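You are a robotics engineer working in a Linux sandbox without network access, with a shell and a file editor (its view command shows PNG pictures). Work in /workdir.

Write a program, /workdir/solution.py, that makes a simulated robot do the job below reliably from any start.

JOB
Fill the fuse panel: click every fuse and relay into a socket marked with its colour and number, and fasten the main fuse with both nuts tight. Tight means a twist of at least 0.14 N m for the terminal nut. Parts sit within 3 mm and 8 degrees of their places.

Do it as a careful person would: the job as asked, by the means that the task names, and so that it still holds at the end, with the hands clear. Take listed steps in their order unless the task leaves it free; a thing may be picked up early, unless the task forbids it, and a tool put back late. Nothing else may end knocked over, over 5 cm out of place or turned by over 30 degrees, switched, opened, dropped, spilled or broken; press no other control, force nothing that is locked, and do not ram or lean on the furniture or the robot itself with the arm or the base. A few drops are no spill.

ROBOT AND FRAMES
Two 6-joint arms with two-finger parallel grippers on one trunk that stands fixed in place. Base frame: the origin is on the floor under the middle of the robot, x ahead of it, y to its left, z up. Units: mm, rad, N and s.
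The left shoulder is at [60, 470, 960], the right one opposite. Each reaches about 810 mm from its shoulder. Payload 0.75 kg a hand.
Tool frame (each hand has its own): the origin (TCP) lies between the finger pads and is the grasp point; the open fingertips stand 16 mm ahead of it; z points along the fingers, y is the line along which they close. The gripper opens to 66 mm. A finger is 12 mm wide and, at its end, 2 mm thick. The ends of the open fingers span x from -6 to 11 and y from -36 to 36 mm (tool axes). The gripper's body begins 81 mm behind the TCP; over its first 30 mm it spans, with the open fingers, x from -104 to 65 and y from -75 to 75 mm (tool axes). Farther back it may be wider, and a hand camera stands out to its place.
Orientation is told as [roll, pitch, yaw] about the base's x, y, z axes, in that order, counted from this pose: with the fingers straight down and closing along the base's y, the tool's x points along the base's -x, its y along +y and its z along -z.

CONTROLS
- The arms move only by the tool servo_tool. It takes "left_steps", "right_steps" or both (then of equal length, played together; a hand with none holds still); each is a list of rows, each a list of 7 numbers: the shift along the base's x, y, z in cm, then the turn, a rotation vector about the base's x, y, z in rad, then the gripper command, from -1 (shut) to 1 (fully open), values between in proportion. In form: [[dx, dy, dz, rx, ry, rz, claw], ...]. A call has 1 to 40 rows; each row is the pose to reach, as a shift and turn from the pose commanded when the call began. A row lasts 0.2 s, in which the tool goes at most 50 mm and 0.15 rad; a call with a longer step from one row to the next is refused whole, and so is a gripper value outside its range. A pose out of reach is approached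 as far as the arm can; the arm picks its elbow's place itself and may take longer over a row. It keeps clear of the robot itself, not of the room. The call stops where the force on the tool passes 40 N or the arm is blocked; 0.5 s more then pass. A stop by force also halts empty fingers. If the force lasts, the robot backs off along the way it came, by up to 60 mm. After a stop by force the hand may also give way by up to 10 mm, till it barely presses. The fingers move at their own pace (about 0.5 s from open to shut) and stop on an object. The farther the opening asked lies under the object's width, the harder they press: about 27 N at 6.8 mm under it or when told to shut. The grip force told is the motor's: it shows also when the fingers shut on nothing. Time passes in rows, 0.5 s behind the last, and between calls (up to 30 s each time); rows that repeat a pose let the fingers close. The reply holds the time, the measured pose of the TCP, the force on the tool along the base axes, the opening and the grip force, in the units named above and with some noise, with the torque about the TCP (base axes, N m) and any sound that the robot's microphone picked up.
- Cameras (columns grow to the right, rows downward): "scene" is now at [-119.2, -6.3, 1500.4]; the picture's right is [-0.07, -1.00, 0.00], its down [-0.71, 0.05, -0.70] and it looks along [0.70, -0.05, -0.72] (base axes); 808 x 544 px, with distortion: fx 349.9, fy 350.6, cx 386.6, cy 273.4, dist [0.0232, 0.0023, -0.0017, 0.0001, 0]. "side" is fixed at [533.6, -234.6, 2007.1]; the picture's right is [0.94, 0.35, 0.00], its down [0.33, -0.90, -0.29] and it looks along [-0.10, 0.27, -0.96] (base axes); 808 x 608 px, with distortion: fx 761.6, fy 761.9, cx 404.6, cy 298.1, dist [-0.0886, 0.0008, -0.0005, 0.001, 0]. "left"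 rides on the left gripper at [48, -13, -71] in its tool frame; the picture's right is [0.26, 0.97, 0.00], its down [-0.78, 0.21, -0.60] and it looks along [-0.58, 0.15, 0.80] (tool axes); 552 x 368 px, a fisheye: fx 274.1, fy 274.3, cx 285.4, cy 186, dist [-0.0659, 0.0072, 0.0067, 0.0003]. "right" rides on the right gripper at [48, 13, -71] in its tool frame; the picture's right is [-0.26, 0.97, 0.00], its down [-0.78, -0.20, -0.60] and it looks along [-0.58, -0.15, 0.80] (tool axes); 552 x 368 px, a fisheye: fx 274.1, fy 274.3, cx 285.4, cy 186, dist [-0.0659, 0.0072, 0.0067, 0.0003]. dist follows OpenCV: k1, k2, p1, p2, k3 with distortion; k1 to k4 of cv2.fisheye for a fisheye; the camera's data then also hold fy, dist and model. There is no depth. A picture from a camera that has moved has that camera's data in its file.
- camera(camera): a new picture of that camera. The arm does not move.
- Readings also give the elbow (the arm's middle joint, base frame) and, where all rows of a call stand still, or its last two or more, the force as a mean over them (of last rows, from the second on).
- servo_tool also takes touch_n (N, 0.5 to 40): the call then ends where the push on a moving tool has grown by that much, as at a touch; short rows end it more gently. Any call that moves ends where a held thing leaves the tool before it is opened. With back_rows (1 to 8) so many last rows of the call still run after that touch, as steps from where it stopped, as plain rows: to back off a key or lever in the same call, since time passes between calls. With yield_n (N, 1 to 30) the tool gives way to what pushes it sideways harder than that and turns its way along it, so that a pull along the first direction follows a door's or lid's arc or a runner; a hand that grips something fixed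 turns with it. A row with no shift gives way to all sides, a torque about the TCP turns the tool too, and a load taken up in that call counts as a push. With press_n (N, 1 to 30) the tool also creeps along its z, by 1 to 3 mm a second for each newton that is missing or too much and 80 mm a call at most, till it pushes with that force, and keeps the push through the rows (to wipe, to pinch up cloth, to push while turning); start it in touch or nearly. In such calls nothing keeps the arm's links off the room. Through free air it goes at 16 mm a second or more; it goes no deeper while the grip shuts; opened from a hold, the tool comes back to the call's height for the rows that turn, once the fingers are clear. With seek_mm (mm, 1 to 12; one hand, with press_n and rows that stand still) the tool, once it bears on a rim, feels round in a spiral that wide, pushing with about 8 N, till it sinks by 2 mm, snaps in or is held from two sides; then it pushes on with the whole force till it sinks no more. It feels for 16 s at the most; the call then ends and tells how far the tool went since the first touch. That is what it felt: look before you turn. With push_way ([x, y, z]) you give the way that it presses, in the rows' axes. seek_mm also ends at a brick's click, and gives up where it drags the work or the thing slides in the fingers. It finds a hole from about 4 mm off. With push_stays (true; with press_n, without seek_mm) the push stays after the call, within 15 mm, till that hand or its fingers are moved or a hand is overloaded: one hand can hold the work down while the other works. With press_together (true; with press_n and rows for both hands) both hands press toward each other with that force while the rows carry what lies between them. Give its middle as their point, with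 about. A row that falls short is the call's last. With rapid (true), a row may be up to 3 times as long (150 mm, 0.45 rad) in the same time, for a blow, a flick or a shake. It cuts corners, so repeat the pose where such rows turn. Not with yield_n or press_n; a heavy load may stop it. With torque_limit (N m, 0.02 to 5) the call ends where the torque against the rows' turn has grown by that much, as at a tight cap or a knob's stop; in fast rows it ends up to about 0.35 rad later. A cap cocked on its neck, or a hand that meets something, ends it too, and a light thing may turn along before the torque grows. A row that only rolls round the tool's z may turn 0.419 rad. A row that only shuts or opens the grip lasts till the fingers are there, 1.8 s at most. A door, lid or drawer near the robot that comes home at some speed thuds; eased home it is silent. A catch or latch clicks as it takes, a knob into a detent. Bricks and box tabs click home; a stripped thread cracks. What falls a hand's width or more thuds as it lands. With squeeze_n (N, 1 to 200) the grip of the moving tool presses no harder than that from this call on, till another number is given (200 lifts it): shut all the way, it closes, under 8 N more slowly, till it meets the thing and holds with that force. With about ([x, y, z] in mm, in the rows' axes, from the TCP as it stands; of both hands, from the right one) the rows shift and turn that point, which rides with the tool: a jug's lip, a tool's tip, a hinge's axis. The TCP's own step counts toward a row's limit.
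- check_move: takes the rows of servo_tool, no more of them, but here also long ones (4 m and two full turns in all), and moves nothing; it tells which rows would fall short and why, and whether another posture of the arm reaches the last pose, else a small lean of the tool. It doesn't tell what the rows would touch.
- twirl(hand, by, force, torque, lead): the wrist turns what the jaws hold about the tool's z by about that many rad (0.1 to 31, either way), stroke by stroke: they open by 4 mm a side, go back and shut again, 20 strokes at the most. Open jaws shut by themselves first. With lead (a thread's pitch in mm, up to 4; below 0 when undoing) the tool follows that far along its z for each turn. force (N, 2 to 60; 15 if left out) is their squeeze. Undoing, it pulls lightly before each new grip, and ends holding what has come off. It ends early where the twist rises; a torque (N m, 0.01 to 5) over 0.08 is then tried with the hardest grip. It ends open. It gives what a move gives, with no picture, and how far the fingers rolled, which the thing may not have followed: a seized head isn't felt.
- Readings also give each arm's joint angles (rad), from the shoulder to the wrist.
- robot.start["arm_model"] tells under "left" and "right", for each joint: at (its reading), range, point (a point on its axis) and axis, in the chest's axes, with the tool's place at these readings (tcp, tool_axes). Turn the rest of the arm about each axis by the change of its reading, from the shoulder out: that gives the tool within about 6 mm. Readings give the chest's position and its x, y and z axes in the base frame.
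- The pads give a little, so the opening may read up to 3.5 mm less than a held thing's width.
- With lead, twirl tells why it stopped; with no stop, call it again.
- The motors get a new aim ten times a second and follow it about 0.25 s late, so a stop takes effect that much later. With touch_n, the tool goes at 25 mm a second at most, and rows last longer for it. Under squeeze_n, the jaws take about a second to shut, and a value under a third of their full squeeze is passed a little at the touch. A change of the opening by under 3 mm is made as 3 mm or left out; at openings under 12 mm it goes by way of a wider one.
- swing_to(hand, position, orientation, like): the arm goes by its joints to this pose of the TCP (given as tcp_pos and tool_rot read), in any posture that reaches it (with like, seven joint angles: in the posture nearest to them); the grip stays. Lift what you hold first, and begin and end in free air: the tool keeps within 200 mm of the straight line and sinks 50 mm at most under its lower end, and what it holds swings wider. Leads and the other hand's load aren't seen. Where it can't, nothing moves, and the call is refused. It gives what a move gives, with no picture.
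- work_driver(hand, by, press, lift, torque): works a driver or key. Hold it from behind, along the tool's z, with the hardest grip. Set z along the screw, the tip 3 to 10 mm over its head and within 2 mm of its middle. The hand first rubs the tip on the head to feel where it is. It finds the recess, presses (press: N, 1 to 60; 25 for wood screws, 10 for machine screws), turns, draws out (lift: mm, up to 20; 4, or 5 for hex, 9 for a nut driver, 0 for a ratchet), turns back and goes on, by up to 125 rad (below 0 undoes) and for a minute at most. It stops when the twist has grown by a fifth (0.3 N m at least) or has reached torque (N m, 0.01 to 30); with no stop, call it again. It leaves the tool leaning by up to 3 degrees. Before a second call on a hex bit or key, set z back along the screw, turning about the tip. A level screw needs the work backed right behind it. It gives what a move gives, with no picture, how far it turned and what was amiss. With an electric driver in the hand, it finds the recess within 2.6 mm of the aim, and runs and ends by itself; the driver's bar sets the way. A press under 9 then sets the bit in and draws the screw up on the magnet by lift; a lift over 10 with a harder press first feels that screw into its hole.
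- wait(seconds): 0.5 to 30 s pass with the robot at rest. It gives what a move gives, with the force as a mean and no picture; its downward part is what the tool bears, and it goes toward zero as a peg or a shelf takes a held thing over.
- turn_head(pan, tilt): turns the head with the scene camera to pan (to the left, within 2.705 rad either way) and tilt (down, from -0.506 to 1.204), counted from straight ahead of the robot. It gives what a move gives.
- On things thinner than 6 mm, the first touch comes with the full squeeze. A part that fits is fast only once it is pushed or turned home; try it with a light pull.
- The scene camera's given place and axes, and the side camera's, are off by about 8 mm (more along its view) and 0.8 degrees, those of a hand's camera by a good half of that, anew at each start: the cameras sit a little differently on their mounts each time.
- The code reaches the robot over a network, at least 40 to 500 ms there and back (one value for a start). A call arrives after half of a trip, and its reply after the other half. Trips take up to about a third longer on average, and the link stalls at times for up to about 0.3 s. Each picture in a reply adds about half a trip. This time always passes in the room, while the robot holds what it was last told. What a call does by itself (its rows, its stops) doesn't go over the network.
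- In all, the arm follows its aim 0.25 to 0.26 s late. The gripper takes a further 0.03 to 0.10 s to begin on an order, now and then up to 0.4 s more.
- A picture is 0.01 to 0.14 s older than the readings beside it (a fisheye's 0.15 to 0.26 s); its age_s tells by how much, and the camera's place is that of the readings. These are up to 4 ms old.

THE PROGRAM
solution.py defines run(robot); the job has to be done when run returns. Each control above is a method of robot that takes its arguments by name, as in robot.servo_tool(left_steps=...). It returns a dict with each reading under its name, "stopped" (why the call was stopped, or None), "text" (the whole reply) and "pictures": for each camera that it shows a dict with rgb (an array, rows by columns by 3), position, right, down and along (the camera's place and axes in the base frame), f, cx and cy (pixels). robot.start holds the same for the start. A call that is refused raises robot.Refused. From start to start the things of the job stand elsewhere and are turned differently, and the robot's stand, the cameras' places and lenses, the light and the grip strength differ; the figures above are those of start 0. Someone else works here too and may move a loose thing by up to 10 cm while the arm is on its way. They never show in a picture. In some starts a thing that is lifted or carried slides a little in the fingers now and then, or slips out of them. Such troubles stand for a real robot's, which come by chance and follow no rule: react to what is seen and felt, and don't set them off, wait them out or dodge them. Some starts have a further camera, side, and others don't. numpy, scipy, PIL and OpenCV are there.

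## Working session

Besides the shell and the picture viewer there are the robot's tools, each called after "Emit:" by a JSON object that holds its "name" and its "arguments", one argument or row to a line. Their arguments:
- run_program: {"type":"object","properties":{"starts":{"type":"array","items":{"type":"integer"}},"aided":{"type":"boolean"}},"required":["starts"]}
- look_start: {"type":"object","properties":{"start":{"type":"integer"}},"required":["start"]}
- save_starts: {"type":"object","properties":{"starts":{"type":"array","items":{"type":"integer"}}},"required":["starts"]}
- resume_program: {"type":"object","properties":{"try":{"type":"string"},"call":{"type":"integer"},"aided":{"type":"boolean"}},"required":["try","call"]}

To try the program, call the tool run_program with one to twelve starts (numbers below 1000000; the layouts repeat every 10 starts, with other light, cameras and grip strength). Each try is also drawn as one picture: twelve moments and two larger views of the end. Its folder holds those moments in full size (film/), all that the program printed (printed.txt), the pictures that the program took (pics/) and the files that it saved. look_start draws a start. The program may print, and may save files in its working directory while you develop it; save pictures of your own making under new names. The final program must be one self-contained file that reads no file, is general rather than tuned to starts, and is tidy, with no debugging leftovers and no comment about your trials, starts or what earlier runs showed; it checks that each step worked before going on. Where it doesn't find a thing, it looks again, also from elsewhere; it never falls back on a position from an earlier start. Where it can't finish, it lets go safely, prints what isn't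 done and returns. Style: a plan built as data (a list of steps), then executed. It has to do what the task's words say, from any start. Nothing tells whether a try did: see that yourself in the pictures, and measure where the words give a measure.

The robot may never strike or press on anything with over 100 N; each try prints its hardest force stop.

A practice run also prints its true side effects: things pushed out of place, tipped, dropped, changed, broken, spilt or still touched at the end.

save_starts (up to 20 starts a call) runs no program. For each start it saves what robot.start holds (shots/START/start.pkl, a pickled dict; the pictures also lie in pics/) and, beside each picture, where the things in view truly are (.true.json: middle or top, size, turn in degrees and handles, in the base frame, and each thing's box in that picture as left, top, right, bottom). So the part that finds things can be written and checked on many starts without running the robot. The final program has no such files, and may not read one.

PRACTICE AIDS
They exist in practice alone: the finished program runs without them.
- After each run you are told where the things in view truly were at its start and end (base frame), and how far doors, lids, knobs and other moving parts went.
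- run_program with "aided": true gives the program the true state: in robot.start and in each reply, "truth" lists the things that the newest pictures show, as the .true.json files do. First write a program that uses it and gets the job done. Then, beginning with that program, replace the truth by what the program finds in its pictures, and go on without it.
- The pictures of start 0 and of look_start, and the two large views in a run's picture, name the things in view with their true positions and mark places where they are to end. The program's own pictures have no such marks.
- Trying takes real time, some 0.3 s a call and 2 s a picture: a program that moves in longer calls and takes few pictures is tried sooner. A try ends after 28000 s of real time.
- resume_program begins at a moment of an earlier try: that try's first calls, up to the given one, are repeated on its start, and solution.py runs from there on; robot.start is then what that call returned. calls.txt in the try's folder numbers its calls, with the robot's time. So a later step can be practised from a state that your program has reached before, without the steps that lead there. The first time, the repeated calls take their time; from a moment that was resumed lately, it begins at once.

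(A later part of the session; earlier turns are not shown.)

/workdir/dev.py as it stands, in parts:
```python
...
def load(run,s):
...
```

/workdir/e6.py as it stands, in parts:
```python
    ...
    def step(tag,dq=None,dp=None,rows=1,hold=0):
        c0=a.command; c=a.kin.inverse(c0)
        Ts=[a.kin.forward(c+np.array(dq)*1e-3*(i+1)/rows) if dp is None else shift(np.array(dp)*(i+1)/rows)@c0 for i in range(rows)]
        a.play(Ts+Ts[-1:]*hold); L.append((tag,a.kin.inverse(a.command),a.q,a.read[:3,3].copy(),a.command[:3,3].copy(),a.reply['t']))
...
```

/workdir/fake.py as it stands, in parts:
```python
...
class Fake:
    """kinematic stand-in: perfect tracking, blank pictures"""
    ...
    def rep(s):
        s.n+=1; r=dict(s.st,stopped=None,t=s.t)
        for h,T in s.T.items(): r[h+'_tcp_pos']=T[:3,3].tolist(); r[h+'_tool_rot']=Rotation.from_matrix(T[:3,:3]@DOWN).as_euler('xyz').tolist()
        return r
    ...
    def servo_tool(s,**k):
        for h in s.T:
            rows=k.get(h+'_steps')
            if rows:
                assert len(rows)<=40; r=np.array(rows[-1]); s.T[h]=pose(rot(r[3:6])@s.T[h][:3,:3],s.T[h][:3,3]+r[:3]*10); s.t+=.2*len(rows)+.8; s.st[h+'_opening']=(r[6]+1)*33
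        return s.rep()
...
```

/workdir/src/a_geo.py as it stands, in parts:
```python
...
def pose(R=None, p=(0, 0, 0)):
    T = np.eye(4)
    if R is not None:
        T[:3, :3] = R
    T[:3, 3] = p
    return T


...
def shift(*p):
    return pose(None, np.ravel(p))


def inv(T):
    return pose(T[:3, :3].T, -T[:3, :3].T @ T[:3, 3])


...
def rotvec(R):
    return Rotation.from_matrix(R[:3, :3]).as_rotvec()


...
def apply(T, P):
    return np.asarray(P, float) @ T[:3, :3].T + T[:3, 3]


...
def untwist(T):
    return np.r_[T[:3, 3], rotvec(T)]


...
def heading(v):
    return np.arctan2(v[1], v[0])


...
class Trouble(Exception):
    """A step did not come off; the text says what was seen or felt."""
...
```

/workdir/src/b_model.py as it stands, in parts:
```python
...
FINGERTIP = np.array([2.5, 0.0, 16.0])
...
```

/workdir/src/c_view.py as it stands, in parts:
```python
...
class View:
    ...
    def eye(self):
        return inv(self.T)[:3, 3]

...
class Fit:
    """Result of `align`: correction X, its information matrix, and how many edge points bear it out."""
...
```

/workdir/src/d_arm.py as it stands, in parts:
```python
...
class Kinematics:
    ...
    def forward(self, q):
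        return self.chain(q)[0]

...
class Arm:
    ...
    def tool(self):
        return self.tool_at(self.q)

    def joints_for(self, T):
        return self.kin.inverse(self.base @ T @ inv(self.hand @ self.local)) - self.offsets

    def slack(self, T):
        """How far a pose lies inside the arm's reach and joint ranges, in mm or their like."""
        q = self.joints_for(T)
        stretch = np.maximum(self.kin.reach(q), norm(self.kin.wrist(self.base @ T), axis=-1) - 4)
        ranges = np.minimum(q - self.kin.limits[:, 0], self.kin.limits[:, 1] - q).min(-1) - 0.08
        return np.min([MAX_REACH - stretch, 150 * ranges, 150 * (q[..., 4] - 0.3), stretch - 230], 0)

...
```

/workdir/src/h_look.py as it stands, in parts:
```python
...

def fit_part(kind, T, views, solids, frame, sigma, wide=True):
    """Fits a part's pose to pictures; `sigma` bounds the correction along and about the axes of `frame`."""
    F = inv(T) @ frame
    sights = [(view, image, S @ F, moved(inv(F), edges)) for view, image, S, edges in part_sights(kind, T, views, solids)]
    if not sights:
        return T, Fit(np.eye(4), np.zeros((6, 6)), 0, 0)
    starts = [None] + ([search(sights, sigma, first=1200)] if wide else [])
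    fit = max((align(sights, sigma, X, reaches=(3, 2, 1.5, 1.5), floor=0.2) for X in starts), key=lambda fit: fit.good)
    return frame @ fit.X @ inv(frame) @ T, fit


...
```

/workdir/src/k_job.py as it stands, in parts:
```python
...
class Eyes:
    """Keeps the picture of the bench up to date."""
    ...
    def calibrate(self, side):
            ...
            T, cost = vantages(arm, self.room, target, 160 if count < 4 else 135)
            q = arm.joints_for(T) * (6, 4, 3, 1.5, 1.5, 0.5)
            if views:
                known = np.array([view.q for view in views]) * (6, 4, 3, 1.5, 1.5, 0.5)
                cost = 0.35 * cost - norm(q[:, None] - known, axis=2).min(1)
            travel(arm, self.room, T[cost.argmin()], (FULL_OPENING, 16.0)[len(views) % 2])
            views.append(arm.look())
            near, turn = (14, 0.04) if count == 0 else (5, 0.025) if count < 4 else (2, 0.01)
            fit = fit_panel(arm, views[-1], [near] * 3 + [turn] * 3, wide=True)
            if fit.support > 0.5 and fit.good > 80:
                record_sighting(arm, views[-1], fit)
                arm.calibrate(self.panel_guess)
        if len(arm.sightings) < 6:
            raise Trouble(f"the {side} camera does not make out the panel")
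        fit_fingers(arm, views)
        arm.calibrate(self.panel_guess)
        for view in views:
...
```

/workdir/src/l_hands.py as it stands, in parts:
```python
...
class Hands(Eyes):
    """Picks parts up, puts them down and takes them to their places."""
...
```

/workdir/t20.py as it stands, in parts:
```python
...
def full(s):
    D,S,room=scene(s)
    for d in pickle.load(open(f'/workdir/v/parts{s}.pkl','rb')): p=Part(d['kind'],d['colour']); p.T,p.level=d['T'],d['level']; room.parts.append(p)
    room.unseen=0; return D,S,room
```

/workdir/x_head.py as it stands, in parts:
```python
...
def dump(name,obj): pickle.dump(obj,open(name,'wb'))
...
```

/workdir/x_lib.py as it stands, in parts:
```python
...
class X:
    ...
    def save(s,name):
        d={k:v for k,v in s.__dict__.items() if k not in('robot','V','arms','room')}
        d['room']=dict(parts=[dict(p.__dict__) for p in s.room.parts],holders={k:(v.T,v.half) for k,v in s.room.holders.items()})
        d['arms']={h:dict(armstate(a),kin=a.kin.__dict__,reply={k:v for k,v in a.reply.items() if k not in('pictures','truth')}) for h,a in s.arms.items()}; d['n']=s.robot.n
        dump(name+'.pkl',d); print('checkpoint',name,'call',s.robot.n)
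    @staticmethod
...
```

```bash
cd /workdir && cat > x_dev.py <<'E'
# ---- dev only: logging, checkpoints
import pickle, time as _time, traceback, io, os
np.set_printoptions(suppress=True,linewidth=220)
M6=np.array([1,1,1,1e3,1e3,1e3]); _G=globals()
class Rec:
    def __init__(s,robot,n=0): s.robot=robot; s.start=robot.start; s.n=n; s.log=[]; s.t=0; s.Refused=robot.Refused
    def __getattr__(s,name):
        f=getattr(s.robot,name)
        def call(**k):
            r=f(**k); s.n+=1; s.t=r.get('t',s.t)
            s.log.append(dict(n=s.n,name=name,args=k,r={a:b for a,b in r.items() if a not in('pictures','truth','text')}))
            if r.get('heard'): ev('HEARD',r['heard'])
            if r.get('stopped') and 'press_n' not in k: ev('STOP',r['stopped'])
            return r
        return call
class DEV: robot=None; f=None; V=[]; last=None; depth=0; done=[]; stats={}
def ev(*a):
    DEV.f.write(f'{DEV.robot.n} {DEV.robot.t:.0f} '+' '.join(str(x) for x in a)+'\n'); DEV.f.flush(); DEV.stats[a[0]]=DEV.stats.get(a[0],0)+1
def r1(x,n=1): return ','.join(f'{v:.{n}f}' for v in np.ravel(x))
def r6(T): x=untwist(T); return r1(x[:3])+' '+r1(np.degrees(x[3:]))
def tdesc(T): return 'lean%.0f%s az%.0f'%(np.degrees(np.arccos(-T[2,2])),'h' if T[2,0]>0 else 'l',np.degrees(heading(-T[:3,2])))
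class Pk(pickle.Pickler):
    def persistent_id(s,o):
        if isinstance(o,type) and _G.get(o.__name__) is o and o.__name__!='Rotation': return 'c:'+o.__name__
        if isinstance(o,Rec): return 'robot'
class Up(pickle.Unpickler):
    def persistent_load(s,p): return DEV.robot if p=='robot' else _G[p[2:]]
def checkpoint(job):
    views,job.views=job.views,[]
    for a in job.arms: a.reply={k:v for k,v in a.reply.items() if k not in('pictures','truth')}
    with open(f'c{DEV.robot.n}.pkl','wb') as f: Pk(f).dump((job,DEV.done,DEV.robot.n))
    job.views=views
def wrapm(cls,name,pre=None,post=None):
    f=getattr(cls,name) if cls else _G[name]
    def g(*a,**k):
        x=pre(*a,**k) if pre else None
        r=f(*a,**k)
        if post: post(r,x,*a,**k)
        return r
    if cls: setattr(cls,name,g)
    else: _G[name]=g
def _look(v,x,arm):
    v.n,v.h,v.fits=DEV.robot.n,arm.side,[]; DEV.V.append(v.__dict__ and {'n':v.n}); v.meta=DEV.V[-1]; v.meta.update(h=v.h,q=v.q,opening=v.opening,neutral=v.neutral,fits=v.fits,T=v.T,tool=v.tool,mount=arm.mount)
wrapm(Arm,'look',post=_look)
def _look2(v,x,job,arm): v.meta.update(T=v.T,tool=v.tool,pf=v.pf,placed=v.placed,parts=[(p.kind,p.colour,p.T) for p in job.room.parts if p.T is not None]); DEV.view=v
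wrapm(Eyes,'look',post=_look2)
def _fit(r,x,kind,T,views,*a,**k):
    DEV.last=r
    if len(views)==1 and hasattr(views[0],'fits'): views[0].fits.append((kind,r[0],r[1].good,r[1].seen))
wrapm(None,'fit_part',post=_fit)
def pfs(v): return 'panel %d/%d %s'%(v.pf[0],v.pf[1],r1(v.pf[2][:3])) if v.pf[1]>30 else ''
wrapm(Eyes,'track',pre=lambda j,p,*a:p.T,post=lambda r,T,j,p,vs,*a:(len(vs)==1 or not r) and ev('track' if r else 'TRACKFAIL',p.name,f'{DEV.last[1].good}/{DEV.last[1].seen}',r1((DEV.last[0]-T)[:3,3]),r1(np.degrees(rotvec(DEV.last[0]@inv(T)))),pfs(vs[-1])))
wrapm(Hands,'gauge',pre=lambda j,p,*a:p.H,post=lambda v,H,j,p,*a:ev('gauge',p.name,'%d/%d'%max([f[2:] for f in v.fits] or [(0,0)]),'n%d'%len(v.fits),r6(shift(-FINGERTIP)@p.H@inv(H)@shift(FINGERTIP)),'op',p.arm.opening,pfs(v)))
wrapm(Hands,'pick',pre=lambda j,p,l:ev('pick',p.name,l.arm.side,l.width,r1(p.middle,0),tdesc(l.source@l.G),'sl%.0f'%l.arm.slack(l.source@l.G),'->',r1(l.target[:3,3],0),tdesc(l.target@l.G),'last' if l.last else ''))
wrapm(Hands,'put_down',pre=lambda j,p,T:ev('put',p.name,r1(T[:3,3],0),tdesc(T@inv(p.H))))
wrapm(Hands,'hover',post=lambda r,x,j,p,T,h:r or ev('HOVERFAIL',p.name,'sl%.0f'%p.arm.slack(T@inv(p.H))))
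wrapm(Hands,'release',pre=lambda j,p:ev('release',p.name,r6(p.arm.tool@p.H),'F',r1(p.arm.force)))
wrapm(Hands,'drag',pre=lambda j,p,d:ev('DRAG',p.name,r1(p.middle,0)),post=lambda r,x,j,p,d:ev('dragged',r1(p.middle,0)))
wrapm(None,'plan_drag',post=lambda r,x,room,a,p:ev('dragplan',round(r[0],1),*(() if r[1] is None else (tdesc(r[1]),r1(r[2],0),'sl%.0f'%a.slack(r[1])))))
wrapm(None,'plan_strokes',post=lambda r,x,*a:ev('strokes',r[0].side,tdesc(r[1]),len(r[2]),r[3]))
wrapm(Hands,'back_off',pre=lambda j,p:ev('BACKOFF',p.name,'op',j.busy.opening))
wrapm(Eyes,'find',pre=lambda j,p,n:ev('FIND',p.name,r1(n,0)),post=lambda r,x,j,p,n:ev('found',r1(p.middle,0),r1(p.T[2,:3],2),p.level))
wrapm(Eyes,'follow_panel',pre=lambda j,M:ev('rebase',r6(M)))
wrapm(Eyes,'recheck_panel',pre=lambda j,a:ev('RECHECK'))
wrapm(None,'detect',post=lambda r,x,p,*a,**k:ev('detect' if r else 'undetected',p.name,r1(p.scores[:3],2),*((r1(p.middle,0),r1(p.T[2,:3],2)) if r else ())))
wrapm(Eyes,'take_stock',post=lambda r,x,j,v:ev('stock',len(v),holder_log[-3:],[r1(h.T[:2,3],0) for h in j.room.holders],[p.name for p in j.room.parts if p.T is None]))
wrapm(Job,'press',pre=lambda j,p,g,*a,**k:r6(shift(-g[:3,3])@p.arm.tool@p.H@pose(g[:3,:3].T)),post=lambda r,x,j,p,g,*a,**k:ev('press',p.name,tdesc(p.arm.tool),x,'=>',r6(shift(-g[:3,3])@p.arm.tool@p.H@pose(g[:3,:3].T)),'CLICK' if r[1] else '','F',r1(DEV.robot.log[-2]['r'][p.arm.side+'_contact_force'],0),(DEV.robot.log[-2]['r']['stopped'] or '')[:110]))
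def _grip(a,o):
    if o>0 and a.claw==-1 and a.load is None and hasattr(DEV,'view') and DEV.view.fits and DEV.view.fits[-1][0]=='nut': ev('stroke','z%.1f'%DEV.view.fits[-1][1][2,3],'%d/%d'%DEV.view.fits[-1][2:],'tw%.2f'%(np.dot(a.reply[a.side+'_moment'],a.read[:3,2])/a.read[2,2]),'op',a.opening,r1(apply(a.tool,FINGERTIP)),'F',r1(a.force,0))
wrapm(Arm,'grip',pre=_grip,post=lambda r,x,a,o:o==0 and a.load is None and not(DEV.view.fits and DEV.view.fits[-1][0]=='nut' and DEV.view.fits[-1][1][2,3]>3) and ev('grip','op',a.opening,'F',a.reply[a.side+'_grip_force'],r1(apply(a.tool,FINGERTIP))))
def _tr(s,*a): Exception.__init__(s,*a); ev('TROUBLE',*a)
Trouble.__init__=_tr
_attempt,_run,_Job=attempt,run,Job
def attempt(job,step):
    if step[0] in DEV.done: return None
    if STOP_AT and STOP_AT in step[0] or DEV.robot.t>T_MAX: raise SystemExit
    checkpoint(job); ev('STEP',step[0]); r=_attempt(job,step)
    if r is None: DEV.done.append(step[0])
    else: ev('FAILED',step[0],r)
    return r
RESUME={}; STOP_AT=None; T_MAX=7000
def run(robot):
    DEV.robot=Rec(robot); DEV.f=open('ev.txt','w'); t=_time.time(); global Job
    key=RESUME.get('path')
    if key:
        job,DEV.done,DEV.robot.n=Up(open(key,'rb')).load(); Job=lambda r:job
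    try: _run(DEV.robot)
    except SystemExit: pass
    except Exception: ev('CRASH',traceback.format_exc()); print(traceback.format_exc()[-700:])
    finally:
        pickle.dump(dict(V=DEV.V,log=DEV.robot.log),open('log.pkl','wb'))
        print(len(DEV.done),'steps',round(DEV.robot.t),'s',round(_time.time()-t),'real',{k:v for k,v in DEV.stats.items() if k.isupper() and k not in('STEP','HEARD') or k in('press','rebase')})
E
cat > t31.py <<'E'
# executor flow with fake robot and mocked vision
from t20 import *
from fake import Fake
import dev,os
s=int(sys.argv[1]); D,S,room=full(s); os.makedirs('/tmp/fk',exist_ok=True); os.chdir('/tmp/fk')
G=dev.__dict__
class F2(Fake):
    Refused=ValueError
    def servo_tool(s,**k):
        r=Fake.servo_tool(s,**k)
        for a in job.arms:
            if a.side+'_steps' in k and a.claw==-1: r[a.side+'_opening']=s.st[a.side+'_opening']=(a.load.width if a.load else W[0])-1.2; r[a.side+'_moment']=[0,0,.3]
            if 'press_n' in k and a.load:
                g=GOAL[0]@inv(a.load.H); s.T[a.side]=a.kin.forward(a.joints_for(g)); r=s.rep(); r['heard']='snap'
        return r
    def swing_to(s,**k): return s.rep()
W=[20];GOAL=[None]
G['fit_part']=lambda kind,T,*a,**k:((shift(0,0,-.4)@T if kind=='nut' and T[2,3]>7 and len(a)>3 and a[3] is NUT_DOUBT else T),Fit(np.eye(4),np.eye(6),100,100))
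G['fit_panel']=lambda *a,**k:Fit(np.eye(4),np.eye(6),300,300)
Arm.lead=lambda s,q,w:0*q; Arm.learn=lambda s,w:None
_p=Hands.pick
def pk(j,p,l): W[0]=l.width; _p(j,p,l); W[0]=20
Hands.pick=pk
_q=Job.press
def pr(j,p,g,*a,**k): GOAL[0]=g; return _q(j,p,g,*a,**k)
Job.press=pr
Eyes.find=lambda j,p,n:None
exec(compile(open('/workdir/x_dev.py').read(),'x_dev','exec'),G)
rb=F2(s); G['DEV'].robot=G['Rec'](rb); job=Job(G['DEV'].robot); job.room=room; job.panel_guess=D['Tp']
for a in job.arms:
    st=D['arms'][a.side]
    for k in('base','offsets','hand','mount'): setattr(a,k,getattr(st,k))
G['DEV'].done=[st[0] for stage in PLAN[:4] for st in stage]
def mk(r):
    job.robot=r
    for a in job.arms: a.robot=r
    return job
G['Job']=mk; G['checkpoint']=lambda j:None
G['run'](rb)
E
(timeout 500 python t31.py 0 > /tmp/o1 2>&1; cp /tmp/fk/ev.txt /tmp/ev0.txt); cat /tmp/o1; head -c 2500 /tmp/ev0.txt; grep -E "[A-Z]{4,}" /tmp/ev0.txt | grep -v "STEP\|HEARD\|CLICK" | head -20
```

```text
x_dev:21: RuntimeWarning: invalid value encountered in arccos
26 steps 1428 s 44 real {'press': 20, 'DRAG': 3, 'TROUBLE': 1, 'FAILED': 1, 'FIND': 2}
0 0 STEP click a blade into socket 8
0 0 pick orange blade left 29 23,308,-25 lean42h az108 sl74 -> -48,-98,-7 lean48l az90 last
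2 4 track orange blade 100/100 0.0,0.0,0.0 0.0,0.0,0.0 panel 300/300 0.0,0.0,0.0
4 6 track orange blade 100/100 0.0,0.0,0.0 0.0,0.0,0.0 panel 300/300 0.0,0.0,0.0
6 9 grip op 27.8 F 0.0 21.7,310.2,-25.7
8 11 gauge orange blade 100/100 n1 0.0,0.0,0.0 -0.0,-0.0,0.0 op 27.8 panel 300/300 0.0,0.0,0.0
11 20 gauge orange blade 100/100 n1 0.0,-0.0,-0.0 0.0,0.0,0.0 op 27.8 panel 300/300 0.0,0.0,0.0
13 23 HEARD snap
14 23 press orange blade lean48l az90 0.0,0.0,13.0 -0.0,0.0,0.0 => 0.0,0.0,0.0 0.0,-0.0,-0.0 CLICK F 0,1,0 
14 23 release orange blade -47.6,-97.7,-7.0 0.0,-0.0,-0.0 F 0.4,1.0,0.1
16 26 STEP click a blade into socket 7
16 26 pick green blade left 29 33,378,-25 lean0l az-144 sl67 -> 15,229,-6 lean0l az-75 
18 30 track green blade 100/100 0.0,0.0,0.0 0.0,0.0,0.0 panel 300/300 0.0,0.0,0.0
20 32 track green blade 100/100 0.0,0.0,0.0 0.0,0.0,0.0 panel 300/300 0.0,0.0,0.0
22 35 grip op 27.8 F 0.0 36.2,378.6,-25.8
24 37 gauge green blade 100/100 n1 0.0,0.0,0.0 0.0,0.0,0.0 op 27.8 panel 300/300 0.0,0.0,0.0
24 37 put green blade 15,229,-6 leannanl az91
27 43 gauge green blade 100/100 n1 0.0,0.0,-0.0 0.0,0.0,0.0 op 27.8 panel 300/300 0.0,0.0,0.0
28 45 release green blade 14.7,229.5,-7.0 15.7,-119.3,-119.3 F 0.4,1.0,0.1
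30 48 pick green blade left 29 12,240,-6 lean45h az105 sl82 -> -48,-69,-7 lean45l az90 last
32 51 track green blade 100/100 0.0,0.0,0.0 0.0,0.0,0.0 panel 300/300 0.0,0.0,0.0
34 52 track green blade 100/100 0.0,0.0,0.0 0.0,0.0,0.0 panel 300/300 0.0,0.0,0.0
36 56 grip op 27.8 F 0.0 11.2,242.6,-6.8
38 58 gauge green blade 100/100 n1 0.0,0.0,0.0 -0.0,-0.0,0.0 op 27.8 panel 300/300 0.0,0.0,0.0
41 66 gauge green blade 100/100 n1 0.0,-0.0,-0.0 0.0,0.0,0.0 op 27.8 panel 300/300 0.0,0.0,0.0
43 69 HEARD snap
44 69 press green blade lean45l az90 0.0,0.0,13.0 -0.0,0.0,0.0 => 0.0,0.0,0.0 0.0,-0.0,-0.0 CLICK F 0,1,0 
44 69 release green blade -47.6,-68.7,-7.0 0.0,-0.0,-0.0 F 0.4,1.0,0.1
46 72 STEP click a blade into socket 6
46 72 DRAG red blade 145,39,-25
46 72 dragplan 54.7 lean40l az139 -25,43,0 sl12
46 72 TROUBLE the fingers cannot get at the red blade
46 72 FAILED click a blade into socket 6 the fingers cannot get at the red blade
46 72 STEP click a blade into socket 5
46 72 pick yellow blade left 29 -101,292,-26 lean45l az36 sl51 -> -48,-11,-7 lean45h az90 last
48 75 track yellow blade 100/100 0.0,0.0,0.0 0.0,0.0,0.0 panel 300/30046 72 DRAG red blade 145,39,-25
46 72 TROUBLE the fingers cannot get at the red blade
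46 72 FAILED click a blade into socket 6 the fingers cannot get at the red blade
122 202 DRAG yellow blade 113,116,-25
127 213 FIND yellow blade 126,139,-25
457 844 DRAG red blade 145,39,-25
462 857 FIND red blade 139,98,-25
```

```bash
cd /workdir && ls && wc -l src/*.py x_dev.py && cat mk.sh
```

```text
cal.pkl
cal.py
cam.py
col.pkl
dev.py
e10.py
e11.py
e12.py
e2.py
e3.py
e5.py
e6.py
e8.py
e9.py
exp_head.py
fake.py
fing.pkl
fing.py
fit.py
fr.py
fr2.py
geo.py
kin.py
mk.sh
mos.py
mos2.py
mos3.py
pan.pkl
pan.py
pan2.py
pics
runs
sh.py
shots
sight.pkl
solution.py
src
start0
t1.py
t10.py
t11.py
t12.py
t13.py
t14.py
t15.py
t16.py
t17.py
t18.py
t19.py
t2.py
t20.py
t21.py
t22.py
t23.py
t24.py
t25.py
t26.py
t27.py
t28.py
t29.py
t3.py
t30.py
t31.py
t4.py
t5.py
t6.py
t7.py
t8.py
t9.py
v
x_dev.py
x_head.py
x_lib.py
   122 src/a_geo.py
    92 src/b_model.py
   183 src/c_view.py
   255 src/d_arm.py
    72 src/e_panel.py
   116 src/f_room.py
   309 src/g_plan.py
   281 src/h_look.py
    52 src/i_move.py
   194 src/k_job.py
   187 src/l_hands.py
   148 src/m_job.py
    92 x_dev.py
  2103 total
#!/bin/bash
# usage: mk.sh files... -> solution.py
cat "$@" | grep -v '^from \(geo\|kin\|base\) import' > /workdir/solution.py
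```

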